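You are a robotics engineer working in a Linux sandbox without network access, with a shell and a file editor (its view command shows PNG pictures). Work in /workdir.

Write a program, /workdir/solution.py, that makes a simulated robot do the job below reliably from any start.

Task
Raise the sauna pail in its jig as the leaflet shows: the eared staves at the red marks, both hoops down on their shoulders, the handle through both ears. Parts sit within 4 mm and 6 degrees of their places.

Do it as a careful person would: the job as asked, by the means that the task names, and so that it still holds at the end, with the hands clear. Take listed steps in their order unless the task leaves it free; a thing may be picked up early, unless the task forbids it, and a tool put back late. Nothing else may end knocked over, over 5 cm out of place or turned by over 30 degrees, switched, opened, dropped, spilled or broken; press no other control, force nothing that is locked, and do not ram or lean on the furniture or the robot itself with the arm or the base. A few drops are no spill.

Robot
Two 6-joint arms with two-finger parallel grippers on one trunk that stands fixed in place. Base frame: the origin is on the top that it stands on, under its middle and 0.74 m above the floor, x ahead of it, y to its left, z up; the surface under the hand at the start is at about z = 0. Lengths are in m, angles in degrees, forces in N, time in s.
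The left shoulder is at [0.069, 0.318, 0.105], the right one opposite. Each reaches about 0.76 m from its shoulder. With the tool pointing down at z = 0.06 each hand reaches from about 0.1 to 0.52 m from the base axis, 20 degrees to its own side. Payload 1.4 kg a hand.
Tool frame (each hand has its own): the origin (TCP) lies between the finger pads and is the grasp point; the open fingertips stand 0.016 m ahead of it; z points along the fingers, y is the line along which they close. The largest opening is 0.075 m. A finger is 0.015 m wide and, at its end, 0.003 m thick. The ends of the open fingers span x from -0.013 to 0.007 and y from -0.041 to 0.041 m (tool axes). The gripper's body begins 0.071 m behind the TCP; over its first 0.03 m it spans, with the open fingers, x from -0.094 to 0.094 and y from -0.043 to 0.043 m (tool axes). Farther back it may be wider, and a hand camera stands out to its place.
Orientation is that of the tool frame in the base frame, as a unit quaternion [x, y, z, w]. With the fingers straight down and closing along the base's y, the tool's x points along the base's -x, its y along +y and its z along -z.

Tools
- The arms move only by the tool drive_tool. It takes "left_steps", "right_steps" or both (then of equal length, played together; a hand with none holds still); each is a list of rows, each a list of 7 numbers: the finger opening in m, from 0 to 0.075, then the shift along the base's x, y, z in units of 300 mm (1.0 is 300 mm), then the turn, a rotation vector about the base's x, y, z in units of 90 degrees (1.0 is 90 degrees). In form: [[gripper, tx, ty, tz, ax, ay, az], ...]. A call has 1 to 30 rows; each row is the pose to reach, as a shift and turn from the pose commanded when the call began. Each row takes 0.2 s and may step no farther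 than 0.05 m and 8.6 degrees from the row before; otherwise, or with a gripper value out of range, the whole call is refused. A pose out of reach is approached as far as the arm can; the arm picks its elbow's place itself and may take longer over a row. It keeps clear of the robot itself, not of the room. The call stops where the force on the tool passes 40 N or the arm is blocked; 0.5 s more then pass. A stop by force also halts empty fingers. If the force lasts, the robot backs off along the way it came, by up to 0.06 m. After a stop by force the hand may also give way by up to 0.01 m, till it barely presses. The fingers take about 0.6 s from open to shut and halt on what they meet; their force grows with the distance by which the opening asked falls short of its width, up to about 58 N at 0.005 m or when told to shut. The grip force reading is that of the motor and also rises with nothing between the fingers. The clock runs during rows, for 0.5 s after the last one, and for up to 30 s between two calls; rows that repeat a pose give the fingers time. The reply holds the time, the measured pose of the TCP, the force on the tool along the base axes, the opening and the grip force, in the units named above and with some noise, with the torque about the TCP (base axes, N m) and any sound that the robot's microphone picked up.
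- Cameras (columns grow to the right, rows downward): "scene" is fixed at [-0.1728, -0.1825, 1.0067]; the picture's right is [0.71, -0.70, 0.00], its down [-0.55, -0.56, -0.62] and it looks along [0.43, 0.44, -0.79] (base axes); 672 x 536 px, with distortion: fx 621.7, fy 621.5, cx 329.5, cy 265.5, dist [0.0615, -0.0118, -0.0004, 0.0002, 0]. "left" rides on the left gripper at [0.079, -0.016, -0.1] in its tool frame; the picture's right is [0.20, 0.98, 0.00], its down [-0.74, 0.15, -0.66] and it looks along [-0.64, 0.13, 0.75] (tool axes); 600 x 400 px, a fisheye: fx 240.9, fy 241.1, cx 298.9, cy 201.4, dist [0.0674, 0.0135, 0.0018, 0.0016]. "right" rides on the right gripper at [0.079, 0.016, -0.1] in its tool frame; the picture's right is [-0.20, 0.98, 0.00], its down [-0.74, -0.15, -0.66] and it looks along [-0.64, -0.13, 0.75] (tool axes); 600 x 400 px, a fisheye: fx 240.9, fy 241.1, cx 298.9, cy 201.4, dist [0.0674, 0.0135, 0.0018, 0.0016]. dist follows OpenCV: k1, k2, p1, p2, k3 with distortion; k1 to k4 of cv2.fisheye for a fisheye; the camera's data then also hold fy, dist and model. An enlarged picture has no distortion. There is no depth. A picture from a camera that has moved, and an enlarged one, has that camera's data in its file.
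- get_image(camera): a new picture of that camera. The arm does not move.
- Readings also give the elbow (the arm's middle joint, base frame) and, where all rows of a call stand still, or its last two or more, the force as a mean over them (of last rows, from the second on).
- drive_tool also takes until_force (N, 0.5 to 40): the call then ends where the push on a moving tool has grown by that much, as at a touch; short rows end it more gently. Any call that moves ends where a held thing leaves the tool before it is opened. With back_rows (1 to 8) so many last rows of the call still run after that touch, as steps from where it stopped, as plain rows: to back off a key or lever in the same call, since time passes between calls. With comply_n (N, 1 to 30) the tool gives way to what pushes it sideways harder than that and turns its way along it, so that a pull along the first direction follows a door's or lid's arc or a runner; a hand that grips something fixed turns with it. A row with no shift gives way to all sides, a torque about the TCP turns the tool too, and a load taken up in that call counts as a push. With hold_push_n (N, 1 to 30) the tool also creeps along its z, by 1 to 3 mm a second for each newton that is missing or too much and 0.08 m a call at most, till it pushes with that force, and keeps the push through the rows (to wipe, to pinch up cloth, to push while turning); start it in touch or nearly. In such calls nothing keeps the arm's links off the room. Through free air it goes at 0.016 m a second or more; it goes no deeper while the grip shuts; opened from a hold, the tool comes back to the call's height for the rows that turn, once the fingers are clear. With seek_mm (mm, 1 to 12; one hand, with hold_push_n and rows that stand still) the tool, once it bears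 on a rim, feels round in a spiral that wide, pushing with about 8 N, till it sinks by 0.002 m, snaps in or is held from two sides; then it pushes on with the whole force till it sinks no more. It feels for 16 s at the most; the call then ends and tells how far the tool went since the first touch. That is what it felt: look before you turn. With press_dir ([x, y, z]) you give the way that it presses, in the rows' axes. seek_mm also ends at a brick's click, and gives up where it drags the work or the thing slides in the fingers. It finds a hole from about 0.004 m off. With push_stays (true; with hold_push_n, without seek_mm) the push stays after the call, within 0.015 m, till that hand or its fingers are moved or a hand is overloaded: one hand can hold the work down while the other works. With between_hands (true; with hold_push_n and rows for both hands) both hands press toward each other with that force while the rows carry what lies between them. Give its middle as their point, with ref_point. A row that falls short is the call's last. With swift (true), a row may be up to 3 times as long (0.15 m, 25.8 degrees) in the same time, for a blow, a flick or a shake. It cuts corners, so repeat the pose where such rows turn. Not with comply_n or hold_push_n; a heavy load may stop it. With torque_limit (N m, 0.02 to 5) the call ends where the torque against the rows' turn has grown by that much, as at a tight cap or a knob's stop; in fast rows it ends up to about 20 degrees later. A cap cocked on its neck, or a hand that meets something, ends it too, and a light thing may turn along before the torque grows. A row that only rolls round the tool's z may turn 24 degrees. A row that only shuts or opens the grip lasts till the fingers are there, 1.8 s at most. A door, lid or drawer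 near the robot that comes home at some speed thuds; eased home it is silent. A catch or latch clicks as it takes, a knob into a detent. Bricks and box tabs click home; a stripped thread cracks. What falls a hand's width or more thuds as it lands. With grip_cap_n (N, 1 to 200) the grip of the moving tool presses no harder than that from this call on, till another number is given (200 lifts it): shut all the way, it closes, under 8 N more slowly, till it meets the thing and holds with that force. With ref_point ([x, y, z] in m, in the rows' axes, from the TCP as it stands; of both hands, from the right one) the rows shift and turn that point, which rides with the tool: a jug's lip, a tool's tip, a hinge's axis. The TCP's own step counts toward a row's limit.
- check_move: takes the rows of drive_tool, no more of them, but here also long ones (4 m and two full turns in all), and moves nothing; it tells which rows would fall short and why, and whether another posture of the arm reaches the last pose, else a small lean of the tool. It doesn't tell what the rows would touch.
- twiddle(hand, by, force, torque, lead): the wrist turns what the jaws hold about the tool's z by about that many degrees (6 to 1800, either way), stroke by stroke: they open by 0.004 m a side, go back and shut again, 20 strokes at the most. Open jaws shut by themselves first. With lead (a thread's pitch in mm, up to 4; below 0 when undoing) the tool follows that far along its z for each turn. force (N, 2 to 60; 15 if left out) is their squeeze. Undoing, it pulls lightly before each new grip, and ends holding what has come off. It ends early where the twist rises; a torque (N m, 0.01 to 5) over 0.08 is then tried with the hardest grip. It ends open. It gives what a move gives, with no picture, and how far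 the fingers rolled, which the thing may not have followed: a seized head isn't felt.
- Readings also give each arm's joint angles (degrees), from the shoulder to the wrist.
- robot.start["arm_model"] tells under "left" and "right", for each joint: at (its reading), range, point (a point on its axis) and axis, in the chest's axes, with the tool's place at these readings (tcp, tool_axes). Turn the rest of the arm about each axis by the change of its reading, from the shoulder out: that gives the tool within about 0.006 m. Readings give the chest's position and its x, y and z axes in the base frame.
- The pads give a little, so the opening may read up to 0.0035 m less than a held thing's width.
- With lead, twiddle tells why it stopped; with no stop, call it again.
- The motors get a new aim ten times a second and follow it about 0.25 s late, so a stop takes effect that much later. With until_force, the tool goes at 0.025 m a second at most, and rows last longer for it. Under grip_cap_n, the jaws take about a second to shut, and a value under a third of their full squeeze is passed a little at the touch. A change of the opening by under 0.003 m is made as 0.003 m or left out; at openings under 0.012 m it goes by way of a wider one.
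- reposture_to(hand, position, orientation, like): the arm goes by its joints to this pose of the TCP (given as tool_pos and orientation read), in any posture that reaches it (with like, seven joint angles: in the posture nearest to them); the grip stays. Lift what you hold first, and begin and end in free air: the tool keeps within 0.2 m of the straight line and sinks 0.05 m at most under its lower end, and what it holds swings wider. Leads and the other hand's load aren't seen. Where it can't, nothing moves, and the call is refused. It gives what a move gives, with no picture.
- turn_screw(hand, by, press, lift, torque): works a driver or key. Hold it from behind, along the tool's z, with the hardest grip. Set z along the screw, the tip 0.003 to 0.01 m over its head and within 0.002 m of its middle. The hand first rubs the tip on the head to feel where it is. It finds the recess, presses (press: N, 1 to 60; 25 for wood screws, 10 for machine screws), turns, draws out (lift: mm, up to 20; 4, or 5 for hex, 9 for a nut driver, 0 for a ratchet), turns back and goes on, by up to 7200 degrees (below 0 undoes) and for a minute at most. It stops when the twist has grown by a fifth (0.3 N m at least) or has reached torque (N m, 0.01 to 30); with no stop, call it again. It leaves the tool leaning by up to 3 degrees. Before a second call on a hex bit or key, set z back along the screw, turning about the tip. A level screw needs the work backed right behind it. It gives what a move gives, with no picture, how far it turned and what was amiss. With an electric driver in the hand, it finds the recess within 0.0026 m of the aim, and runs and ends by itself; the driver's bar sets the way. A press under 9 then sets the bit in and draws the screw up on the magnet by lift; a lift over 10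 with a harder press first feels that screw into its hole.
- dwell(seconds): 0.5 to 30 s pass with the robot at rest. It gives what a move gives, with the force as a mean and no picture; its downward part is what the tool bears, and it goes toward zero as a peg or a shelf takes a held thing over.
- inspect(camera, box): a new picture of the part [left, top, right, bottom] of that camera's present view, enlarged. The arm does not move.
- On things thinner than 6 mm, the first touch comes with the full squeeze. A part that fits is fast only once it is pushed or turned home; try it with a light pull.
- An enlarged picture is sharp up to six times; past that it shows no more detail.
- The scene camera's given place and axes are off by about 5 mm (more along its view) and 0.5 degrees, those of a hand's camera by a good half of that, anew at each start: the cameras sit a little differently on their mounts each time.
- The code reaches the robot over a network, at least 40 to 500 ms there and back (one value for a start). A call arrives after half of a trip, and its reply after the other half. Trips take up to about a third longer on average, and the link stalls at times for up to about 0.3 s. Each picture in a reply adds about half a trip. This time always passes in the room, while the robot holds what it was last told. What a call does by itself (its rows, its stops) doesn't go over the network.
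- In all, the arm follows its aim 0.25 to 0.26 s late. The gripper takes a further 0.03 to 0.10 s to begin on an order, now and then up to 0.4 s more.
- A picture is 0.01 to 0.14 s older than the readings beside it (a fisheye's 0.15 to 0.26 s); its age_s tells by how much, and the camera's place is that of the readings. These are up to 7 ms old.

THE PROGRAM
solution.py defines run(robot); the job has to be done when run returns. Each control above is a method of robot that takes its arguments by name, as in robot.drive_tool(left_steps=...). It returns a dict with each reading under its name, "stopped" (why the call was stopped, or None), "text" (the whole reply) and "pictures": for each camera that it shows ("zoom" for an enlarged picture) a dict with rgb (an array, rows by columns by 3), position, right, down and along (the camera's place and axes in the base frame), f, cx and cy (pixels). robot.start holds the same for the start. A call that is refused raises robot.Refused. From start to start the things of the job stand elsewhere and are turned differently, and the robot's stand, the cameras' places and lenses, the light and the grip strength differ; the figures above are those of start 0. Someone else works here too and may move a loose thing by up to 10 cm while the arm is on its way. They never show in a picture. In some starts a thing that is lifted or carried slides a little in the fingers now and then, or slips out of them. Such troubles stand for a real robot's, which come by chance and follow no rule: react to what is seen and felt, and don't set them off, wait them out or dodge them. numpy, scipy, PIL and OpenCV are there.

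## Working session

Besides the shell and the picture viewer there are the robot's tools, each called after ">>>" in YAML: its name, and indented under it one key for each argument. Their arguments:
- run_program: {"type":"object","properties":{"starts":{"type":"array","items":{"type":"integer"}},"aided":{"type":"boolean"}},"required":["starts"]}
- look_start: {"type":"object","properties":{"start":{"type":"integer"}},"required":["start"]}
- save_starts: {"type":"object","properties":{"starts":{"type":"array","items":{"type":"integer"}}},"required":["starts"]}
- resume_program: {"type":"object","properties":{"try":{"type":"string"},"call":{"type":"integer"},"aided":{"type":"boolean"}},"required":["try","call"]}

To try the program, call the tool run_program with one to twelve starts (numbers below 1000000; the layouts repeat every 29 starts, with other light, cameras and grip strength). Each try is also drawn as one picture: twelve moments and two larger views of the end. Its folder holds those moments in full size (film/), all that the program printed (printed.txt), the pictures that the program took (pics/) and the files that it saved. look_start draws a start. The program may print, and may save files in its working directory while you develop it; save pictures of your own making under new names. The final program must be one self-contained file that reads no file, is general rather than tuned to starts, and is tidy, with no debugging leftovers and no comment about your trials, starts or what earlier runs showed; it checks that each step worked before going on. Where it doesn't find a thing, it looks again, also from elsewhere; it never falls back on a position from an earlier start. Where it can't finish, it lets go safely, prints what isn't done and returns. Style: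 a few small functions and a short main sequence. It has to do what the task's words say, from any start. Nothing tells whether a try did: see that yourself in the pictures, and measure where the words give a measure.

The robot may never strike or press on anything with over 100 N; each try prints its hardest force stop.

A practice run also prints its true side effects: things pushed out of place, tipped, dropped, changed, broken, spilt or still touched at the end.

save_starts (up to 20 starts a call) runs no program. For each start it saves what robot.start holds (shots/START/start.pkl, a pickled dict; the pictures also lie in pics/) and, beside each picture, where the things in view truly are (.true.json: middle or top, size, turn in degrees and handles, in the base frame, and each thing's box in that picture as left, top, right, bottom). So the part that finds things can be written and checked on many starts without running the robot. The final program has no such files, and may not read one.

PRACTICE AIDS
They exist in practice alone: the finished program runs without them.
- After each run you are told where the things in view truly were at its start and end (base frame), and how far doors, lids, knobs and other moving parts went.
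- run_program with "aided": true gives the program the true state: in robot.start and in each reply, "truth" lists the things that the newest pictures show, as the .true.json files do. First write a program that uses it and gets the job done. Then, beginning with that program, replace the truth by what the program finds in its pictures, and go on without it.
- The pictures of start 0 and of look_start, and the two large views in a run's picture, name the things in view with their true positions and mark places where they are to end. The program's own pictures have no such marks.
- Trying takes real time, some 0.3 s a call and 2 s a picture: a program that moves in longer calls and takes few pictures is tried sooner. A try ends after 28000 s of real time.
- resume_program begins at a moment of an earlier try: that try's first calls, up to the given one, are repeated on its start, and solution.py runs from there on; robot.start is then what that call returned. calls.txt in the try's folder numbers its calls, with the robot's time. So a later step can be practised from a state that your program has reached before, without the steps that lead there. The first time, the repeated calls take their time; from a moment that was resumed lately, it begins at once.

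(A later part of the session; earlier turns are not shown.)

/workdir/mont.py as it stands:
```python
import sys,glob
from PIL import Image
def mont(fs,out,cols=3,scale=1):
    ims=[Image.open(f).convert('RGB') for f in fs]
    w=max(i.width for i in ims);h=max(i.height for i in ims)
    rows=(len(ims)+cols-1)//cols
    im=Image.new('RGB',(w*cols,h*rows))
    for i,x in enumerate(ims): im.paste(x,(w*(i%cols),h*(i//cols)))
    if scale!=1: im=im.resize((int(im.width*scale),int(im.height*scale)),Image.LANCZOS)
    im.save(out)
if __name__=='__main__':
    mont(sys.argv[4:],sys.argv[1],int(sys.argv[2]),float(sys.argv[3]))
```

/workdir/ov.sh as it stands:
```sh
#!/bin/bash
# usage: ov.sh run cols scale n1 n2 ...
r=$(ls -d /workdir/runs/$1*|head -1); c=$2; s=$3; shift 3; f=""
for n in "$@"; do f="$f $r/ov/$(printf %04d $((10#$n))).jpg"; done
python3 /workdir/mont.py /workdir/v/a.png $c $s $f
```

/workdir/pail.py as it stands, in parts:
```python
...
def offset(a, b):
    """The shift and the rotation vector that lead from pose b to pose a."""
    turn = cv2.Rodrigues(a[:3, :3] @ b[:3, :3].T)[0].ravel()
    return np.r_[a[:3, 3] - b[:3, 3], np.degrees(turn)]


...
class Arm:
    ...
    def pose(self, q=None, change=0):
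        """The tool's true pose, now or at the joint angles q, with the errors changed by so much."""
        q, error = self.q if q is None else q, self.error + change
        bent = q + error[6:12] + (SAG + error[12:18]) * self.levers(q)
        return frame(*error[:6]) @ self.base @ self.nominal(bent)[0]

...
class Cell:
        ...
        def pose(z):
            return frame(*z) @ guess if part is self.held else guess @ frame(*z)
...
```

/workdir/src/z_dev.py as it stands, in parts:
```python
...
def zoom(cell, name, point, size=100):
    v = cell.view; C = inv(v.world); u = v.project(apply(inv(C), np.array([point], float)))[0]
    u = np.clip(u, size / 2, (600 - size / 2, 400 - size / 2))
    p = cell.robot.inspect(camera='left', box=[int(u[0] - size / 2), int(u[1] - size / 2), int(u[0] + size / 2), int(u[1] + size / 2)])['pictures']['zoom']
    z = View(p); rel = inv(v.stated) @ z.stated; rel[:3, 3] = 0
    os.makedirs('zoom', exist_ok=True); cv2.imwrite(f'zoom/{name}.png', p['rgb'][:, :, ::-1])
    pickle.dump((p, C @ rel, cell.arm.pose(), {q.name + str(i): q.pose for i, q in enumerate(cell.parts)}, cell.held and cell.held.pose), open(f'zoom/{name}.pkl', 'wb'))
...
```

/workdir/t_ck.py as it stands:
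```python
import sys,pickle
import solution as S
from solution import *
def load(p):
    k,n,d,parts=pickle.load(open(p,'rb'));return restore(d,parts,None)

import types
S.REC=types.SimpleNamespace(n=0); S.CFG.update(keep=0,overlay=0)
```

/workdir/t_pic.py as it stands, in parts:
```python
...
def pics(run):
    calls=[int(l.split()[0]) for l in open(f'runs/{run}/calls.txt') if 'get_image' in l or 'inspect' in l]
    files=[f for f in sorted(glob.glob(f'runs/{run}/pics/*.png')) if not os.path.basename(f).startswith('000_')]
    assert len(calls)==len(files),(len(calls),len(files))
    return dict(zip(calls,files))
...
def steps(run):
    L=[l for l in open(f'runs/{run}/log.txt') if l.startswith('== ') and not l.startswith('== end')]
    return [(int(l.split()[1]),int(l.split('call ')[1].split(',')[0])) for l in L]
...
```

```bash
cd /workdir; cat > t_v.py <<'E'
from t_pic import *
run=sys.argv[1]; P=pics(run); x0,y0,x1,y1,k=map(int,sys.argv[2:7])
ims=[cv2.resize(cv2.imread(P[int(n)])[y0:y1,x0:x1],None,fx=k,fy=k,interpolation=cv2.INTER_CUBIC) for n in sys.argv[7:]]
cv2.imwrite('v/a.png',np.hstack(ims))
E
python3 t_v.py 030_start3 230 0 370 330 3 94 97 64 67
```

```text
(no output)
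```

View /workdir/v/a.png

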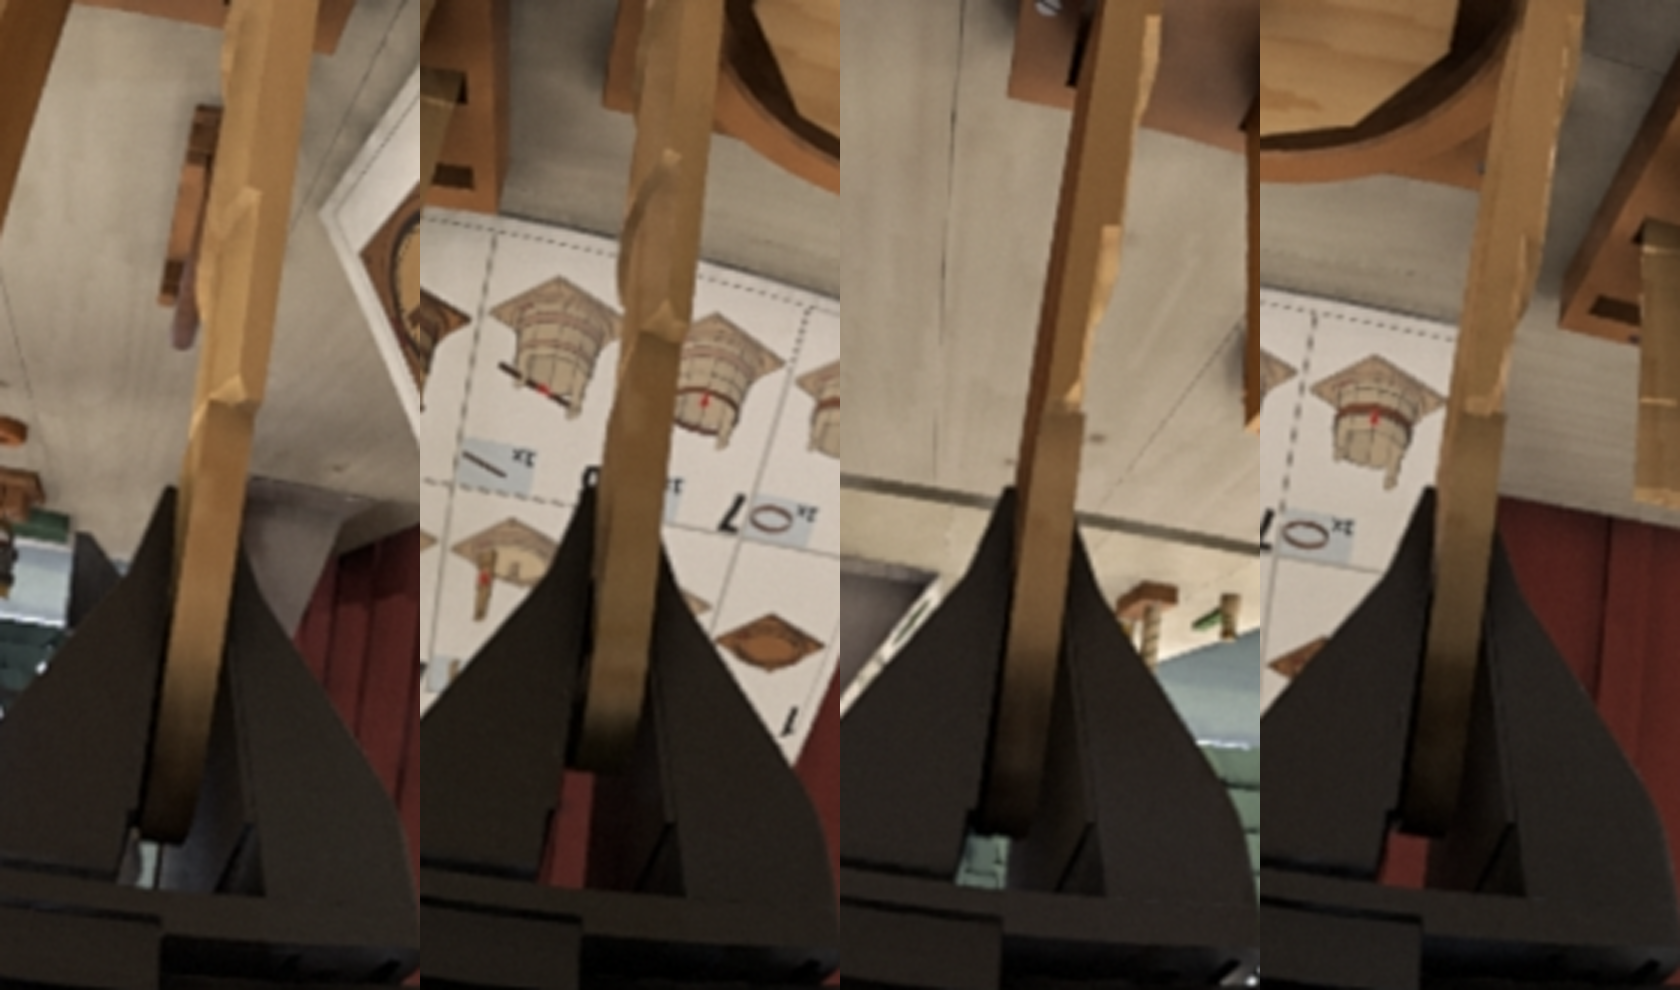

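```bash
cd /workdir; cat > t_lim.py <<'E'
from t_pic import *
for s in (0,2,3,5,6,8,9,10,12,14,22,28):
    run=f'030_start{s}'; sv=pickle.load(open(f'runs/{run}/servo.pkl','rb')); st=steps(run); a=load(f'runs/{run}/ck02.pkl').arm
    out=[]
    for (k,lo),(_,hi) in zip(st,st[1:]+[(0,9999)]):
        qs=np.array([e['path'][-1] for e in sv if lo<e['n']<=hi])
        if not len(qs): continue
        m=np.minimum(qs-a.limits[0],a.limits[1]-qs).min(0); out.append(f'{k}:{m.min():.0f}(j{m.argmin()})')
    print(s,offset(a.base,np.eye(4)),' '.join(out))
print(a.limits)
E
python3 t_lim.py; cat t_grasp3.py; cat t_m2.py; cat t_mock.py
```

```text
0 [-305.43 -345.45   -2.9     0.72   -0.16   -0.04] 1:4(j3) 2:16(j3) 3:8(j3) 4:2(j3)
2 [-295.76 -348.35    0.23    0.05   -0.05   -0.06] 1:5(j3) 2:10(j2) 3:10(j3) 4:3(j3) 5:33(j3) 6:14(j3) 7:2(j3) 8:10(j3) 9:3(j3) 10:5(j3) 11:3(j3) 12:8(j3) 13:10(j3) 14:29(j3) 15:10(j3)
3 [-293.24 -359.75   -0.85    0.11   -0.2    -0.01] 1:5(j3) 2:21(j2) 3:11(j3) 4:3(j3)
5 [-306.5  -345.27    1.22   -0.06    0.21    0.36] 1:3(j3) 2:17(j2) 3:12(j3) 4:6(j3)
6 [-297.76 -349.5     1.24   -0.1    -0.1     0.07] 1:5(j3) 2:26(j2) 3:11(j3) 4:4(j3) 5:34(j3) 6:14(j3) 7:2(j3) 8:11(j3) 9:3(j3) 10:5(j3) 11:4(j3) 12:9(j3) 13:8(j3) 14:30(j3) 15:7(j3) 16:30(j3) 17:20(j3) 18:8(j3)
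8 [-303.   -357.84    1.34   -0.18    0.03    0.  ] 1:5(j3) 2:9(j3) 3:12(j3) 4:5(j3) 5:34(j3) 6:14(j3) 7:2(j3) 8:11(j3) 9:4(j3) 10:6(j3) 11:4(j3) 12:10(j3) 13:8(j3) 14:30(j3) 15:11(j3) 16:30(j3) 17:22(j3) 18:8(j3)
9 [-294.23 -350.68   -3.6     0.67   -0.13   -0.15] 1:4(j3) 2:22(j2) 3:10(j3) 4:3(j3) 5:33(j3) 6:13(j3) 7:2(j3) 8:11(j3) 9:2(j3)
10 [-308.4  -346.41   -0.76    0.03   -0.09    0.05] 1:5(j3) 2:23(j3) 3:12(j3) 4:5(j3) 5:34(j3) 6:15(j3) 7:2(j3) 8:11(j3) 9:4(j3) 10:5(j3) 11:4(j3) 12:10(j3) 13:9(j3) 14:30(j3) 15:8(j3) 16:30(j3) 17:22(j3) 18:8(j3)
12 [-297.38 -344.76   -0.37   -0.09   -0.02   -0.2 ] 1:7(j3) 2:18(j2) 3:21(j3) 4:15(j3) 5:39(j3) 6:21(j3) 7:5(j3) 8:14(j3) 9:11(j3) 10:13(j3) 11:11(j3) 12:17(j3) 13:12(j3) 14:33(j3) 15:12(j3) 16:33(j3) 17:25(j2) 18:9(j3)
14 [-294.9  -339.17   -0.91    0.23   -0.16    0.01] 1:4(j3) 2:7(j2) 3:10(j3) 4:3(j3) 5:34(j3) 6:13(j3) 7:2(j3) 8:11(j3) 9:3(j3)
22 [-326.38 -344.61    0.1     0.06    0.11    0.18] 1:5(j3) 2:27(j2) 3:10(j3) 4:3(j3) 5:34(j3) 6:14(j3) 7:2(j3) 8:10(j3) 9:3(j3) 10:5(j3) 11:2(j3)
28 [-289.29 -345.29    0.07   -0.19   -0.14    0.39] 1:3(j3) 2:12(j3) 3:16(j3) 4:9(j3) 5:37(j3) 6:16(j3) 7:4(j3) 8:12(j3) 9:7(j3) 10:9(j3) 11:7(j3) 12:13(j3) 13:10(j3) 14:31(j3) 15:11(j3) 16:30(j3) 17:23(j3) 18:9(j3)
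[[-148.  -88.   25.  -88.    2. -118.]
 [ 173.  118.  175.   88.  178.  118.]]
import pickle,functools,sys
A,B,G=pickle.load(open('AB.pkl','rb'))
SL=[0,1,2,3,5,6,7,8];NEAR=[126,162,198,234];FAR=[306,342,18,54]
def best(i,t,used,placed):
    ob=[('r',k) for k in SL if k not in used and k!=i]+[('j',k) for k in (90,270,*placed)]+['l'];b=(-9,)
    for g in G:
        x,y=A[i,g],B[t,g]
        if x and y:
            cl=min(min(x[1][k],y[1][k]) for k in ob);le=min(x[0],y[0])
            b=max(b,(min(cl,1.3*le+1,8)-.01*abs(g[1])-.03*abs(g[2])+.02*g[3],round(float(cl),1),round(float(le),1),g))
    return b
@functools.cache
def go(used,placed):
    if len(placed)==8: return 0,[]
    out=(1e9,[])
    for t in (NEAR if len(placed)<4 else FAR):
        if t in placed: continue
        closing=all((t+d)%360 in (90,270,*placed) for d in(36,-36))
        for i in SL:
            if i in used: continue
            b=best(i,t,used,placed)
            if b[0]<1: continue
            c,p=go(used|{i},placed|{t});out=min(out,(c+(8-b[0])**2+float(sys.argv[1])*closing,[(t,i,closing,b[1:])]+p))
    return out
c,p=go(frozenset(),frozenset());print(c)
for x in p: print(x)
from t_mock import *
import cProfile,pstats
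_p=S.persist
def persist(cell,step,*a):
    t=time.time(); r=_p(cell,step,*a); print(step.__name__,a,r,round(time.time()-t,1),flush=True); return r
S.persist=persist
go(int(sys.argv[1]))
"""Kinematic dry run: no vision (fits return the prior), truth for the loose pieces."""
import sys,pickle,json,time,importlib
import pail as S
from pail import *
np.set_printoptions(precision=2,suppress=True,linewidth=200)
class Mock:
    class Refused(Exception): pass
    def __init__(s,n):
        s.start=pickle.load(open(f'shots/{n}/start.pkl','rb')); s.k=Arm(s,np.eye(4)); s.q=s.k.motor.copy(); s.aim=s.k.tool; s.open=.075; s.n=0; s.rows=0
    def reply(s):
        p=s.k.nominal(s.q)[0]; q=np.insert(s.q,2,0); s.n+=1
        return {'left_joint angles':q.tolist(),'left_tool_pos':p[:3,3]/1000,'left_opening':s.open,'left_contact_force':[0,0,0],'stopped':None,'text':''}
    def drive_tool(s,left_steps=None,right_steps=None,**k):
        rows=np.array(left_steps or right_steps); assert len(rows)<=30; s.rows+=len(rows)
        P=[moved(s.aim,r[1:]*ROW) for r in rows]
        for a,b in zip([s.aim]+P,P):
            o=offset(b,a); assert norm(o[:3])<50 and norm(o[3:])<8.6,o
        if left_steps:
            s.open=rows[-1][0] or s.want/1000
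            for p in P:
                for _ in range(10):
                    now,J=s.k.nominal(s.q); s.q=s.q+np.linalg.solve(J,offset(p,now))
            s.aim=P[-1]
        return s.reply()
    def dwell(s,**k): return s.reply()
    def get_image(s,camera): s.n+=1; return {'pictures':{camera:s.start['pictures'][camera]}}
    def inspect(s,camera,box): s.n+=1; return {'pictures':{'zoom':s.start['pictures'][camera]}}
S.FRICTION[:]=0; S.BACKLASH[:]=0
S.fit=lambda view,part,place,cov,scenery,fewest=15:(np.zeros(len(cov)),cov,1.0)
_pick=S.pick
def pick(cell,piece,grasp,*a):
    cell.robot.want=piece.width
    if piece.name=='bottom': 
        t=piece.pose@grasp; print('  bottom at',piece.pose[:2,3],'lean',np.degrees(np.arccos(-t[2,2])).round(),'room',round(cell.room(t,38,[piece]),2))
    _pick(cell,piece,grasp,*a)
S.pick=pick
import os
LEAF=pickle.load(open('v/leaf.pkl','rb')) if os.path.exists('v/leaf.pkl') else {}
def go(n,override={},only=None):
    r=Mock(n); T={t['name']:t for t in json.load(open(f'shots/{n}/pics/000_scene.true.json'))['things']}
    def place(name):
        t=T[name]; c=np.array(t['centre'])*1000-(300,350,0); return frame(*override.get(name,c[:2]),0,rz=t['yaw'])
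    def spot(cell,piece):
        piece.pose=frame(*CRADLE) if piece is cell.handle else place({'bottom':'pail bottom'}.get(piece.name,piece.name)); cell.parts.append(piece)
    S.spot=spot
    def station(cell):
        arm=cell.arm; arm.lead[:]=0; arm.base=frame(-300,-350); L=make_leaflet()
        L.pose=LEAF.get(n,frame(200,-20))
        cell.parts+=[L]; cell.shoulder.pose=arm.base@frame(*arm.pivots[0])
    cell=Cell(r); station(cell); t=time.time()
    for name,*step in S.STEPS[1:only]:
        if not S.persist(cell,*step): print('FAILED',n,name); S.persist(cell,S.put_back); break
    print('start',n,'calls',r.n,'rows',r.rows,'time',round(time.time()-t)); return cell
if __name__=='__main__':
    for n in sys.argv[1:]: go(int(n))
```

View /workdir/runs/030_start8/film.png

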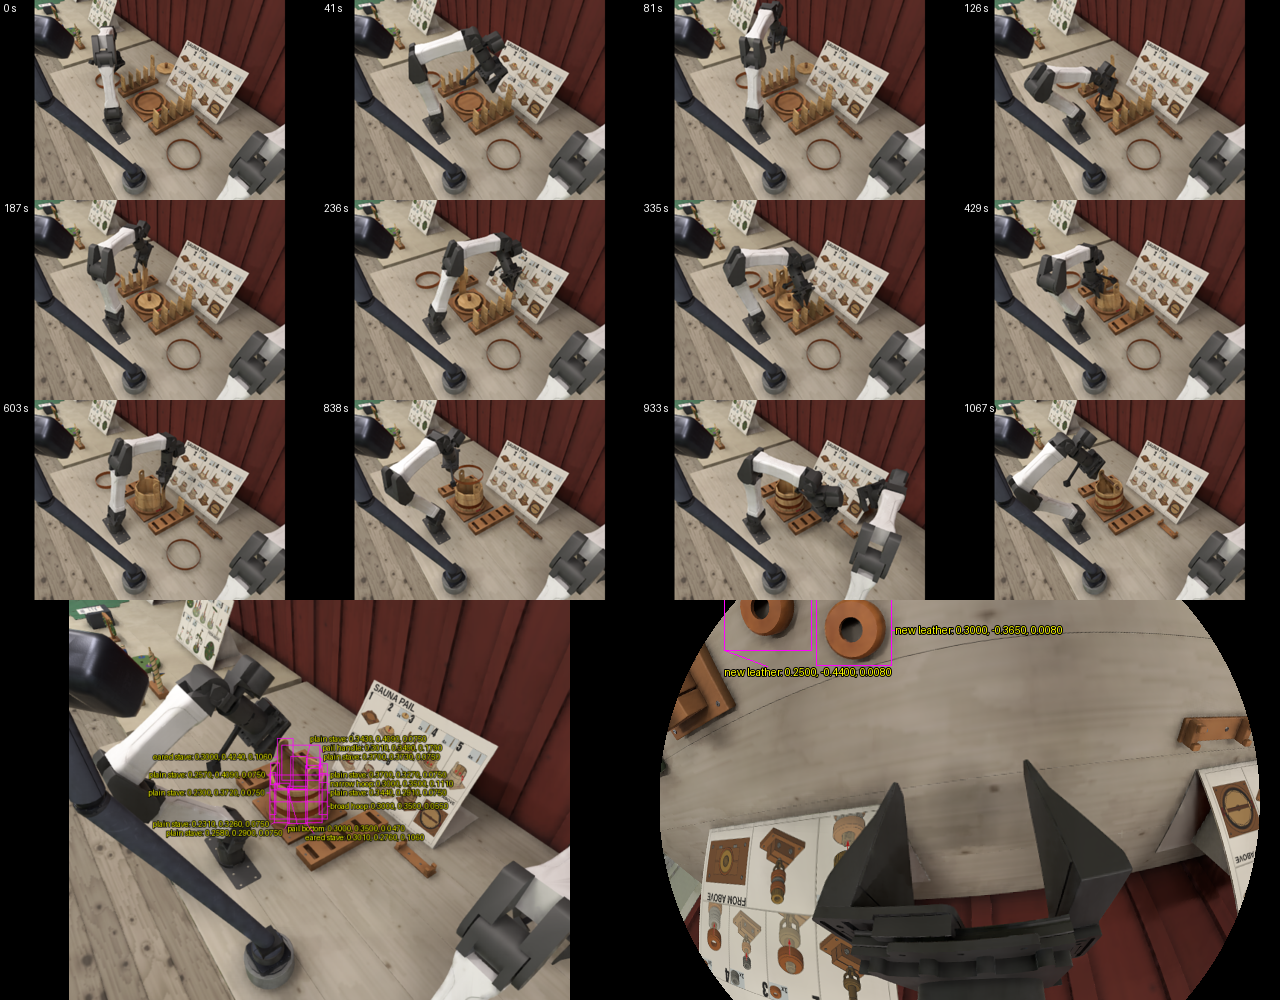

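```bash
cd /workdir; sed -n '/^== 13 /,/^== 15/p' runs/030_start12/log.txt | cut -c1-190; sed -n 330,342p runs/030_start12/calls.txt; echo; sed -n '/^== 2 /,/^== 3/p' runs/030_start10/log.txt | grep -v jig| cut -c1-150;  sed -n '/^== 2 /,/^== 3/p' runs/030_start12/log.txt | grep -v jig| cut -c1-150; sed -n '/^== 2 /,/^== 3/p' runs/030_start3/log.txt | grep -v jig| cut -c1-150
```

```text
== 13 the broad hoop: call 333, 1404s
   route 53 rows 2.1s
   [337] broad hoop 0.90 n330 [ 1.93 -2.93  2.88 -0.44 -0.61 -0.  ]
   !! 338 stopped in row 3 (left hand): the arm was blocked; the commanded pose is now the measured one []
   route 23 rows 1.0s
   [342] jig 0.33 n88 [-0.05  0.05 -0.25 -0.01 -0.01 -0.01]
   [342] jig 0.79 n91 [ 0.76 -1.03 -0.6  -0.33 -0.43  0.02]
   [342] broad hoop 0.90 n308 [-2.47  0.08  0.82 -0.01 -0.39 -0.  ]
   settle 0.86 in 1
   [346] jig 0.71 n86 [-0.11 -0.14 -0.31 -0.07  0.09  0.04]
   [346] broad hoop 0.94 n310 [ 0.1   0.7  -0.02  0.14 -0.12  0.  ]
   near True [-0.11  0.61  0.71  0.23 -0.08 -0.41] 6 6
   width 1.9
   [348] jig 0.73 n86 [-0.18  0.04  0.06  0.04  0.04 -0.  ]
   [350] jig 0.78 n99 [-0.83 -0.39 -0.95 -0.14  0.01  0.05]
   [350] broad hoop 0.94 n315 [-0.11  0.39 -0.02 -0.58  0.01 -1.4 ]
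   [350] broad hoop 0.93 n315 [-1.01  0.49  0.69 -0.09  0.   -0.76]
   route 54 rows 2.5s
   [353] jig 0.94 n219 [-0.79  0.15  1.04  0.32 -0.44 -0.07]
   [353] broad hoop 0.89 n313 [ 0.02  0.29  0.14 -0.5   0.   -1.43]
   [353] broad hoop 0.90 n313 [-0.91  0.38  0.91 -0.   -0.01 -0.82]
   settle 0.34 in 3
   [362] jig 0.93 n211 [ 0.28 -0.1   0.03 -0.01 -0.17  0.  ]
   [362] broad hoop 0.90 n313 [ 0.01  0.28  0.13 -0.51 -0.04 -1.44]
   [362] broad hoop 0.91 n313 [-0.91  0.38  0.88  0.   -0.05 -0.81]
   [373] jig 0.91 n212 [ 0.03 -0.01 -0.22 -0.03  0.04 -0.02]
   [373] broad hoop 0.90 n300 [-0.05  0.36  0.05 -0.51 -0.04 -1.37]
   [373] broad hoop 0.93 n300 [-0.92  0.47  0.74 -0.05 -0.05 -0.77]
   settle 0.43 in 2
   [389] jig 0.88 n213 [-0.34 -0.03 -0.17 -0.01  0.09 -0.04]
   [389] broad hoop 0.92 n274 [-0.08  0.36  0.   -0.55 -0.11 -1.36]
   [389] broad hoop 0.93 n271 [-0.99  0.45  0.72 -0.08 -0.13 -0.75]
== 14 its seat: call 407, 1654s
   route 28 rows 1.2s
   [409] jig 0.86 n752 [-0.03 -0.85  0.16 -0.3   0.01 -0.13]
   [409] broad hoop 0.54 n177 [-0.21 -0.09  0.4  -1.28  0.34  0.  ]
   [409] broad hoop 0.56 n182 [-0.15 -0.45 -4.34  0.47 -1.04  0.  ]
   [409] broad hoop 0.58 n182 [-0.47 -1.06 -9.86  1.22 -1.52  0.  ]
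   [409] broad hoop 0.44 n178 [-0.19  1.94  1.21  2.3   0.83 -0.  ]
   [409] broad hoop 0.36 n181 [-0.25  1.01 -4.03  2.74 -0.59  0.  ]
   [409] broad hoop 0.34 n189 [-0.16  1.06 -4.48 -3.19  0.47 -0.  ]
   [409] broad hoop 0.29 n192 [-1.46  1.23 -7.19 -0.23  0.53  0.  ]
   near False [-0.47 -1.06  6.14  1.22 -1.52  0.  ] 4 3
   route 36 rows 1.8s
   [412] jig 0.87 n406 [-1.09  0.43  0.06  0.12  0.15  0.2 ]
   [412] broad hoop 0.61 n80 [-0.52 -0.1  -2.6   2.74  1.46 -0.  ]
   [412] broad hoop 0.81 n84 [-0.74  0.12 -4.2  -1.21  0.07 -0.  ]
   [412] broad hoop 0.86 n85 [-1.61  0.65 -9.12 -1.74 -0.39 -0.  ]
   [412] broad hoop 0.78 n88 [ -2.2    1.29 -13.96  -1.88  -1.5   -0.  ]
   [412] broad hoop 0.34 n77 [-0.69 -0.73  0.07  3.32 -1.61 -0.  ]
   [412] broad hoop 0.40 n91 [-1.29 -0.69 -4.09  2.64 -3.74 -0.  ]
   [412] broad hoop 0.35 n95 [-0.51 -1.52 -1.41 -0.18  2.07  0.  ]
   near False [-1.61  0.65  6.88 -1.74 -0.39 -0.  ] 4 3
   route 35 rows 2.2s
   [416] jig 0.89 n759 [ 0.19  0.2  -0.11  0.05 -0.1   0.04]
   [416] broad hoop 0.56 n162 [ 0.08  0.55 -1.06 -0.53  1.28  0.  ]
   [416] broad hoop 0.58 n179 [-0.25 -0.13 -4.77  0.96 -0.68 -0.  ]
   [416] broad hoop 0.56 n181 [ -0.47  -0.87 -10.35   1.46  -1.34  -0.  ]
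   [416] broad hoop 0.40 n153 [ 0.71  1.85 -0.95  0.7   0.19  0.  ]
   [416] broad hoop 0.36 n180 [ 0.81  0.37 -5.67  0.97 -1.49 -0.  ]
   [416] broad hoop 0.33 n186 [-0.07  1.46 -3.41 -1.99  1.2  -0.  ]
   [416] broad hoop 0.33 n190 [-1.55  1.7  -3.47  1.75 -0.39 -0.  ]
   near True [-0.25 -0.13  3.23  0.96 -0.68 -0.  ] 4 3
== 15 the narrow hoop: call 416, 1707s
330 701.8 s get_image
331 704.4 s drive_tool
332 706.3 s drive_tool
333 706.8 s get_image
334 709.9 s drive_tool
335 718.9 s drive_tool
336 724.6 s drive_tool
337 724.9 s get_image
338 727.3 s drive_tool
339 729.2 s dwell
340 731.6 s drive_tool
341 738.4 s drive_tool
342 738.8 s get_image

== 2 the bottom: call 16, 133s
   route 32 rows 0.1s
   [20] bottom 0.81 n110 [-0.83  0.2  -0.86  0.02 -0.3   1.03]
   settle 1.16 in 3
   [26] bottom 0.72 n155 [-0.54 -1.02  0.25 -0.09 -0.13 -0.22]
   near True [-0.91  0.95 -0.1  -0.42 -0.17 -0.01] 6 6
   width 20.8
   [30] bottom 0.69 n154 [-0.54  0.71 -0.35  0.07 -0.14 -0.01]
   [30] bottom 0.63 n158 [-1.35  0.23  1.03 -0.09 -0.39  0.07]
   route 66 rows 5.2s
   [34] bottom 0.25 n162 [-0.07  0.74  0.28 -0.65  0.09 -1.38]
   [34] bottom 0.65 n153 [-0.73  0.77 -0.36  0.43  3.58  0.31]
   settle 0.29 in 4
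   [40] bottom 0.38 n146 [-0.29  1.84 -0.29  0.5   0.15  1.1 ]
   [40] bottom 0.58 n153 [-0.95  0.81 -0.53  0.05  2.77  0.58]
   settle 1.17 in 14
   [56] bottom 0.50 n153 [-1.13  0.87 -0.56  0.11  0.37  0.7 ]
   [56] bottom 0.60 n153 [-1.03  0.39 -0.84 -0.16  0.97  0.76]
   near True [ 0.99  0.65  1.85 -0.1  -0.15 -0.31] 3 2
   [59] bottom 0.83 n110 [-1.01  0.86 -1.44  0.02 -0.07 -0.07]
   near False [-0.01  1.51  0.41 -0.08 -0.23 -0.38] 1.3 1.3
   TROUBLE at call 59: the bottom is off its seat
   route 23 rows 1.5s
   [63] bottom 0.85 n138 [ 0.11 -0.09 -0.41 -0.03  0.05  0.19]
   settle 1.17 in 0
   [66] bottom 0.86 n129 [-0.09  0.03  0.22  0.08 -0.08 -0.02]
   near True [ 0.61 -0.23  0.38 -0.1  -0.08 -0.24] 6 6
   width 20.400000000000002
   [70] bottom 0.87 n128 [-0.11 -0.77  0.11  0.11  0.03 -0.01]
   [70] bottom 0.88 n128 [-0.15 -0.78  0.1   0.1   0.14  0.  ]
   route 2 rows 0.0s
   [72] bottom 0.88 n128 [-0.09 -0.71  0.1   0.15  0.06 -0.03]
   [72] bottom 0.88 n128 [-0.17 -0.71  0.07  0.16  0.26  0.  ]
   settle 0.31 in 5
   [79] bottom 0.88 n128 [-0.16 -0.72  0.06  0.08  0.01 -0.02]
   [79] bottom 0.88 n128 [-0.17 -0.72  0.05  0.08  0.06 -0.02]
   settle 0.21 in 8
   [89] bottom 0.88 n129 [-0.12 -0.73  0.01  0.04 -0.02 -0.11]
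   [89] bottom 0.88 n129 [-0.11 -0.72  0.02  0.04 -0.05 -0.13]
   near True [-0.08  0.56  0.95 -0.03  0.07  0.25] 3 2
   [92] bottom 0.85 n139 [-0.28 -0.27 -0.79 -0.13 -0.12  0.03]
   near True [-0.36  0.3   0.16 -0.16 -0.06  0.28] 1.3 1.3
== 3 the stave at 90 degrees: call 92, 409s
== 2 the bottom: call 16, 133s
   route 25 rows 0.2s
   [19] bottom 0.81 n158 [-1.85  0.86  1.68  0.02 -0.01 -0.52]
   settle 0.83 in 2
   [24] bottom 0.78 n141 [ 1.16 -0.1   0.72  0.19 -0.2  -0.32]
   near True [ 2.01 -1.18  0.92  0.3   0.56 -0.38] 6 6
   width 20.400000000000002
   [28] bottom 0.40 n132 [ 0.87 -0.34  0.26 -0.91 -0.03  2.72]
   [28] bottom 0.94 n124 [ 1.69 -1.76 -5.1   1.31 -2.85  2.86]
   SLID at call 28 bottom [ 1.69 -1.76 -5.1   1.31 -2.85  2.86]
   route 59 rows 7.0s
   [31] bottom 0.92 n124 [ 0.05 -0.05 -0.19 -0.21 -0.01  0.04]
   [31] bottom 0.92 n124 [ 0.06 -0.04 -0.23 -0.21 -0.03  0.05]
   settle 0.43 in 4
   [37] bottom 0.96 n124 [ 0.02 -0.   -0.34 -0.07  0.02 -0.05]
   [37] bottom 0.95 n124 [ 0.01 -0.03 -0.36 -0.08  0.04 -0.04]
   settle 0.26 in 3
   [42] bottom 0.85 n124 [ 0.09  0.04 -0.35  0.01 -0.    0.01]
   [42] bottom 0.85 n124 [ 0.1   0.03 -0.4   0.01  0.01  0.01]
   near True [ 0.05 -0.23  0.89 -0.02 -0.09 -0.13] 3 2
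   [45] bottom 0.87 n159 [ 0.09 -0.04 -0.51  0.03 -0.09  0.08]
   near True [ 0.14 -0.27  0.38  0.02 -0.18 -0.06] 1.3 1.3
== 3 the stave at 90 degrees: call 45, 296s
== 2 the bottom: call 16, 136s
   route 26 rows 0.2s
   [19] bottom 0.80 n136 [-1.1  -1.07 -0.19 -0.07 -0.08  0.28]
   settle 0.84 in 2
   [24] bottom 0.79 n147 [ 0.6   0.77  1.07  0.1  -0.12 -0.21]
   near True [ 0.43 -0.23  0.55 -0.2   0.16 -0.12] 6 6
   width 20.5
   [28] bottom 0.39 n152 [ 1.2  -0.3  -0.3  -0.94  0.06 -4.74]
   [28] bottom 0.76 n160 [ 6.86 -0.74 10.59 -1.42  0.62 -4.58]
   SLID at call 28 bottom [ 6.86 -0.74 10.59 -1.42  0.62 -4.58]
   route 63 rows 3.9s
   [32] bottom 0.73 n160 [ 0.09 -0.09 -0.23 -0.34  0.03 -0.22]
   [32] bottom 0.72 n160 [ 0.08 -0.09 -0.29 -0.33  0.06 -0.21]
   settle 0.36 in 12
   [46] bottom 0.75 n160 [-0.04 -0.07 -0.13 -0.24 -0.01 -0.15]
   [46] bottom 0.73 n160 [-0.03 -0.07 -0.16 -0.25 -0.01 -0.17]
   settle 0.28 in 0
   [48] bottom 0.71 n160 [-0.17 -0.08 -0.14 -0.31 -0.16 -0.19]
   [48] bottom 0.71 n160 [-0.03 -0.04 -0.14 -0.31 -0.38 -0.23]
   near True [ 0.35  0.27  0.76 -0.1  -0.08  0.02] 3 2
   [51] bottom 0.92 n117 [ 0.13  0.24 -0.59  0.11 -0.04 -0.05]
   near True [ 0.48  0.51  0.17  0.01 -0.13 -0.02] 1.3 1.3
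== 3 the stave at 90 degrees: call 51, 305s
```

```bash
cd /workdir; ./ov.sh 030_start12 2 0.8 337 342 409 412; cp v/a.png v/b.png; cat > t_q.py <<'E'
from t_pic import *
sv=pickle.load(open('runs/030_start12/servo.pkl','rb'))
for e in sv:
    if 333<e['n']<343: print(e['n'],e['q0'],e['path'][-1],e['q'],e['force'])
c=load('runs/030_start12/ck13.pkl'); print(c.hoops[0].pose[:3,3], c.shoulder.pose[:3,3])
E
python3 t_q.py; cat runs/030_start12/printed.txt; python3 t_v.py 030_start12 0 0 600 400 1 409 412 498
```

```text
336 [  1.99  -2.92  98.36  69.9  113.46  68.03] [-90.4    7.56 118.42  10.08  80.33 -16.61] [-90.18   7.73 118.32  10.38  80.48 -16.25] [ 0.4 -0.2  0.2]
341 [-90.18   7.23 118.13  10.14  80.83 -16.95] [-91.64  28.52  87.38  36.47  56.56 -59.78] [-91.52  28.55  87.    36.66  56.56 -59.45] [ 0.2 -3.9 -0.6]
[-114.65  339.59   -1.1 ] [-236.47  -44.67   63.18]
   SLID at call 28 bottom [ 1.69 -1.76 -5.1   1.31 -2.85  2.86]
   !! 338 stopped in row 3 (left hand): the arm was blocked; the commanded pose is now the measured one []
Trouble: the arm was stopped: stopped in row 3 (left hand): the arm was blocked; the commanded pose is now the measured one
Trouble: the broad hoop is not down
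   TROUBLE at call 446: the way is blocked
Trouble: the way is blocked
== end: call 639, 2489s cpu 160 0:0 1:1 2:16 3:45 4:74 5:103 6:132 7:159 8:189 9:221 10:247 11:277 12:303 13:333 14:407 15:416 16:496 17:498 18:608
```

View /workdir/v/b.png

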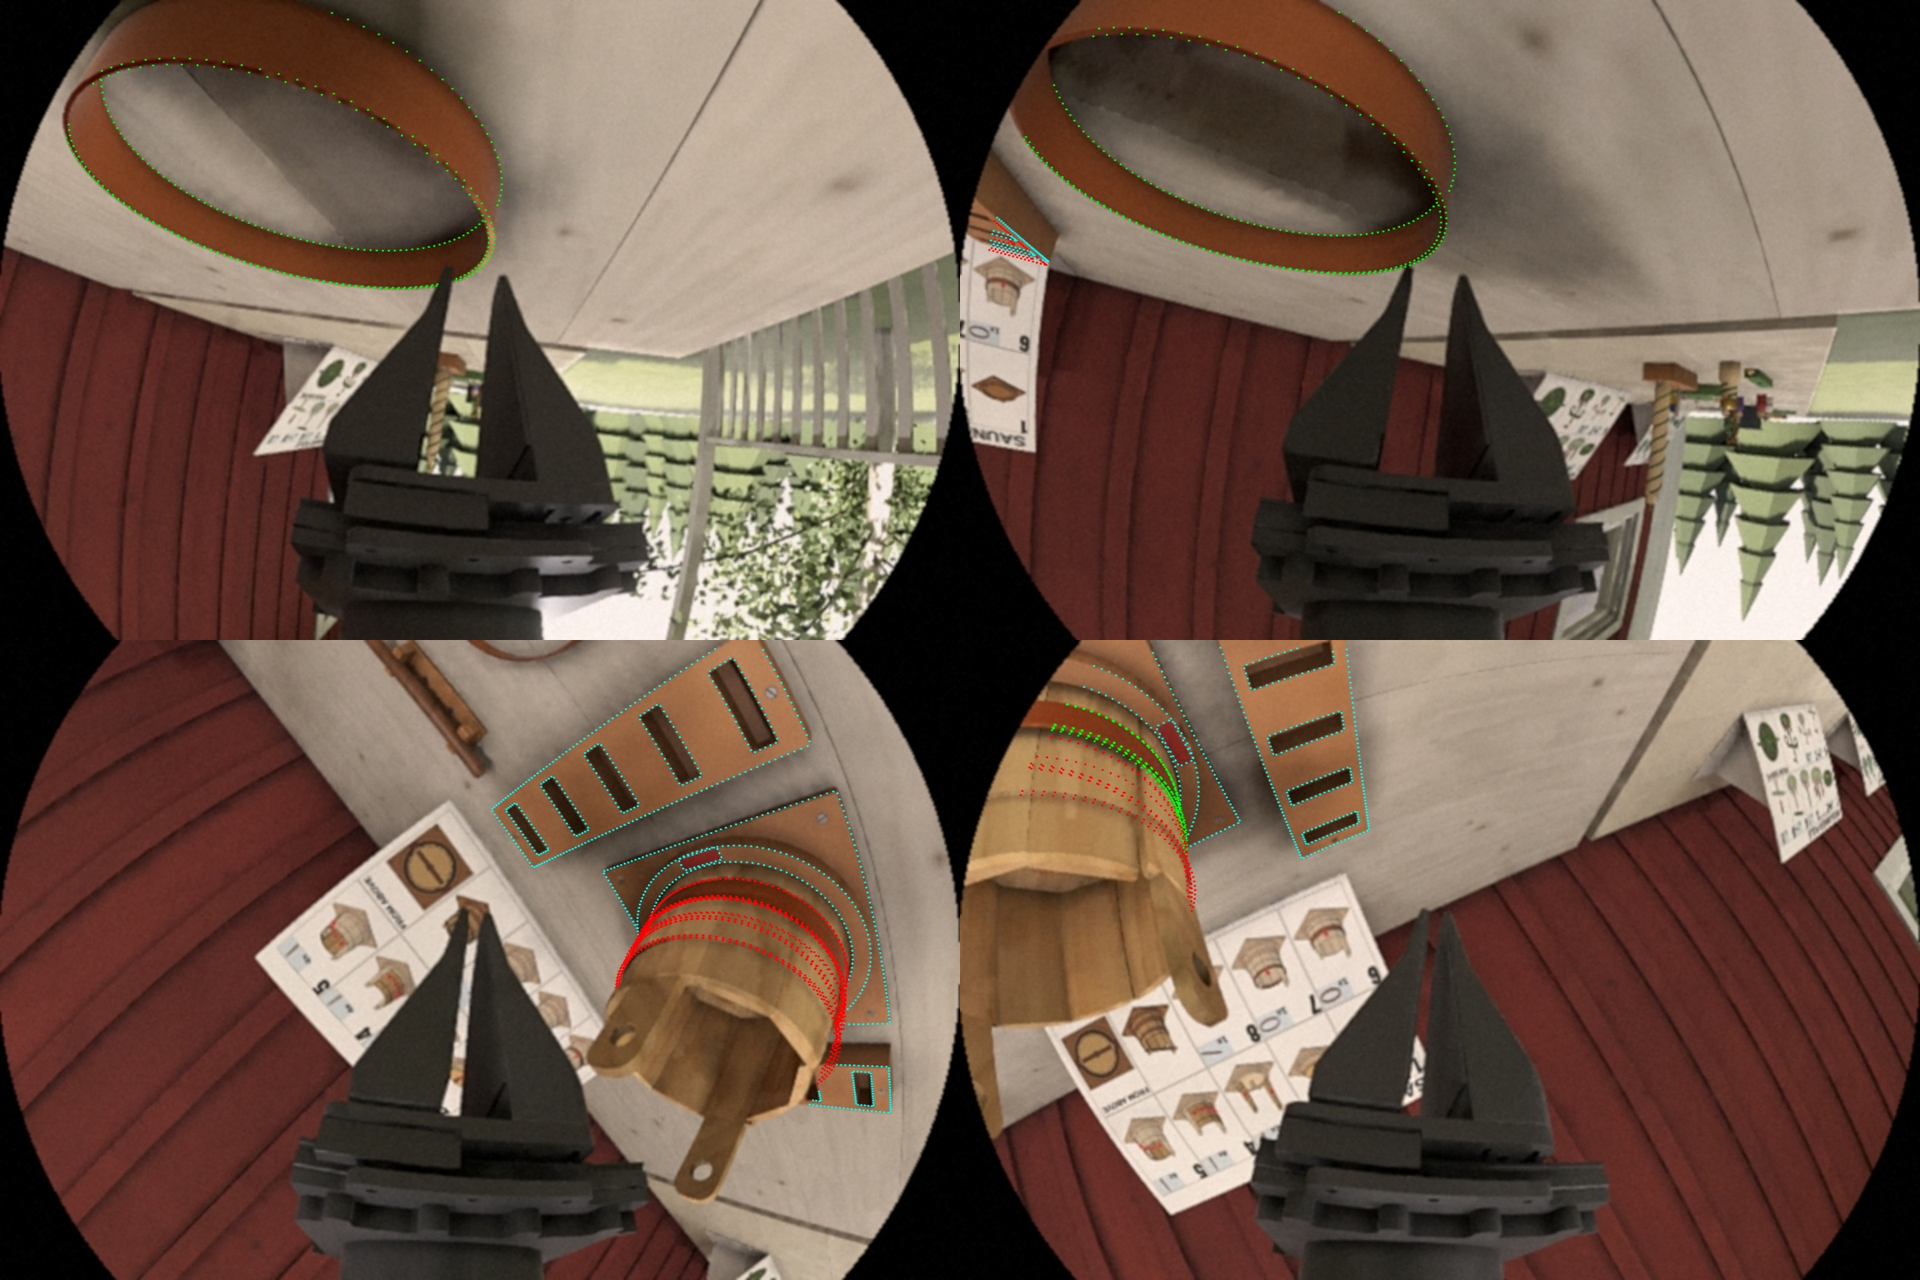

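```bash
cd /workdir; python3 t_v.py 030_start12 360 100 540 290 3 409 416 498; for f in runs/0[23]*/log.txt; do sed -n '/^== 14 /,/^== 15/p;/^== 16 /,/^== 17/p' $f | grep near | tr '\n' ' ' | sed "s|^|$f|;s|$|\n|"; done | cut -c1-330
```

```text
runs/025_start11/log.txt   near True [ 0.36  0.36 -1.76 -1.69  0.82  0.  ] 3 3    near True [ 0.34  0.07  0.63 -0.19  0.32  0.  ] 3 3 
runs/025_start7/log.txt   near True [-0.51  0.1   2.33  0.01 -0.16 -0.  ] 3 3    near True [ 0.41  0.    0.04 -0.53  0.24  0.  ] 3 3 
runs/030_start10/log.txt   near True [ 0.78 -0.93  2.49  0.65  0.   -0.  ] 4 3    near True [ 0.59  0.24  0.9   0.36 -0.24  0.  ] 4 3 
runs/030_start12/log.txt   near False [-0.47 -1.06  6.14  1.22 -1.52  0.  ] 4 3    near False [-1.61  0.65  6.88 -1.74 -0.39 -0.  ] 4 3    near True [-0.25 -0.13  3.23  0.96 -0.68 -0.  ] 4 3    near True [-0.28  0.08  0.81  0.07  0.12 -0.  ] 4 3 
runs/030_start2/log.txt   near False [-1.17 -0.82  4.9   0.85 -1.42  0.  ] 4 3    near True [-1.11  0.96  1.22  0.09 -1.47 -0.  ] 4 3 
runs/030_start28/log.txt   near True [-0.17 -0.03  2.16  0.31 -0.69  0.  ] 4 3    near True [-0.18  0.42  0.6   0.05 -0.26  0.  ] 4 3 
runs/030_start6/log.txt   near True [-0.58  0.16  2.98  0.59 -1.01  0.  ] 4 3    near True [ 0.12  0.67 -0.95 -1.34  0.23  0.  ] 4 3 
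runs/030_start8/log.txt   near True [-1.09 -0.11  3.66  1.37  0.24  0.  ] 4 3    near True [-0.07  0.01  1.12  0.24 -0.29  0.  ] 4 3 
```

View /workdir/v/a.png

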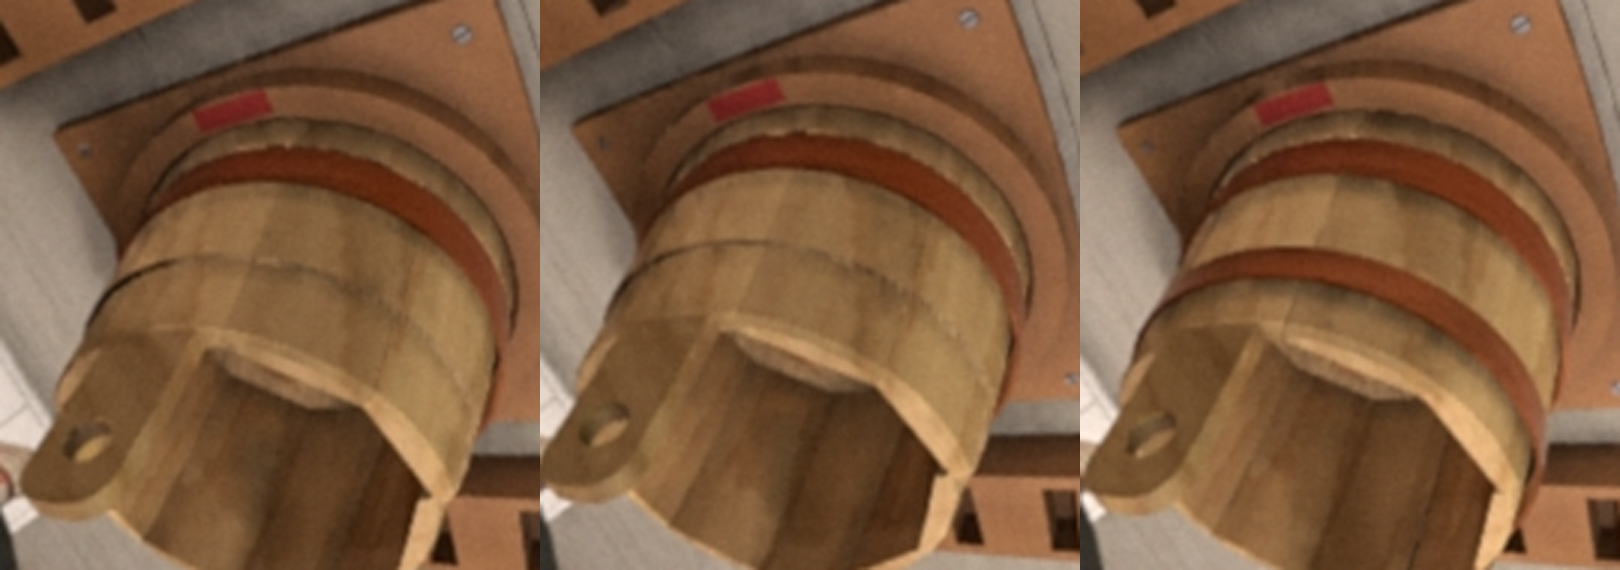

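```bash
cd /workdir; cp -r src old/src_030; ls runs/030_start8/pics | grep zoom | head -4; cat runs/030_start8/pics/$(ls runs/030_start8/pics | grep 'zoom.json' | head -1); python3 -c "
from PIL import Image; import glob
print(Image.open(sorted(glob.glob('runs/030_start8/pics/*zoom.png'))[0]).size)"; du -sh runs; df -h /workdir | tail -1
```

```text
543_zoom.json
543_zoom.png
550_zoom.json
550_zoom.png
{"position": [0.4396, -0.1406, 0.1968], "right": [-0.9384, 0.3437, 0.0362], "down": [0.0036, -0.0949, 0.9955], "along": [0.3455, 0.9343, 0.0878], "f": 997.0, "cx": -553.0, "cy": 464.5, "age_s": 0.153}(600, 600)
2.1G	runs
/dev/vda        252G  3.6G   78G   5% /
```

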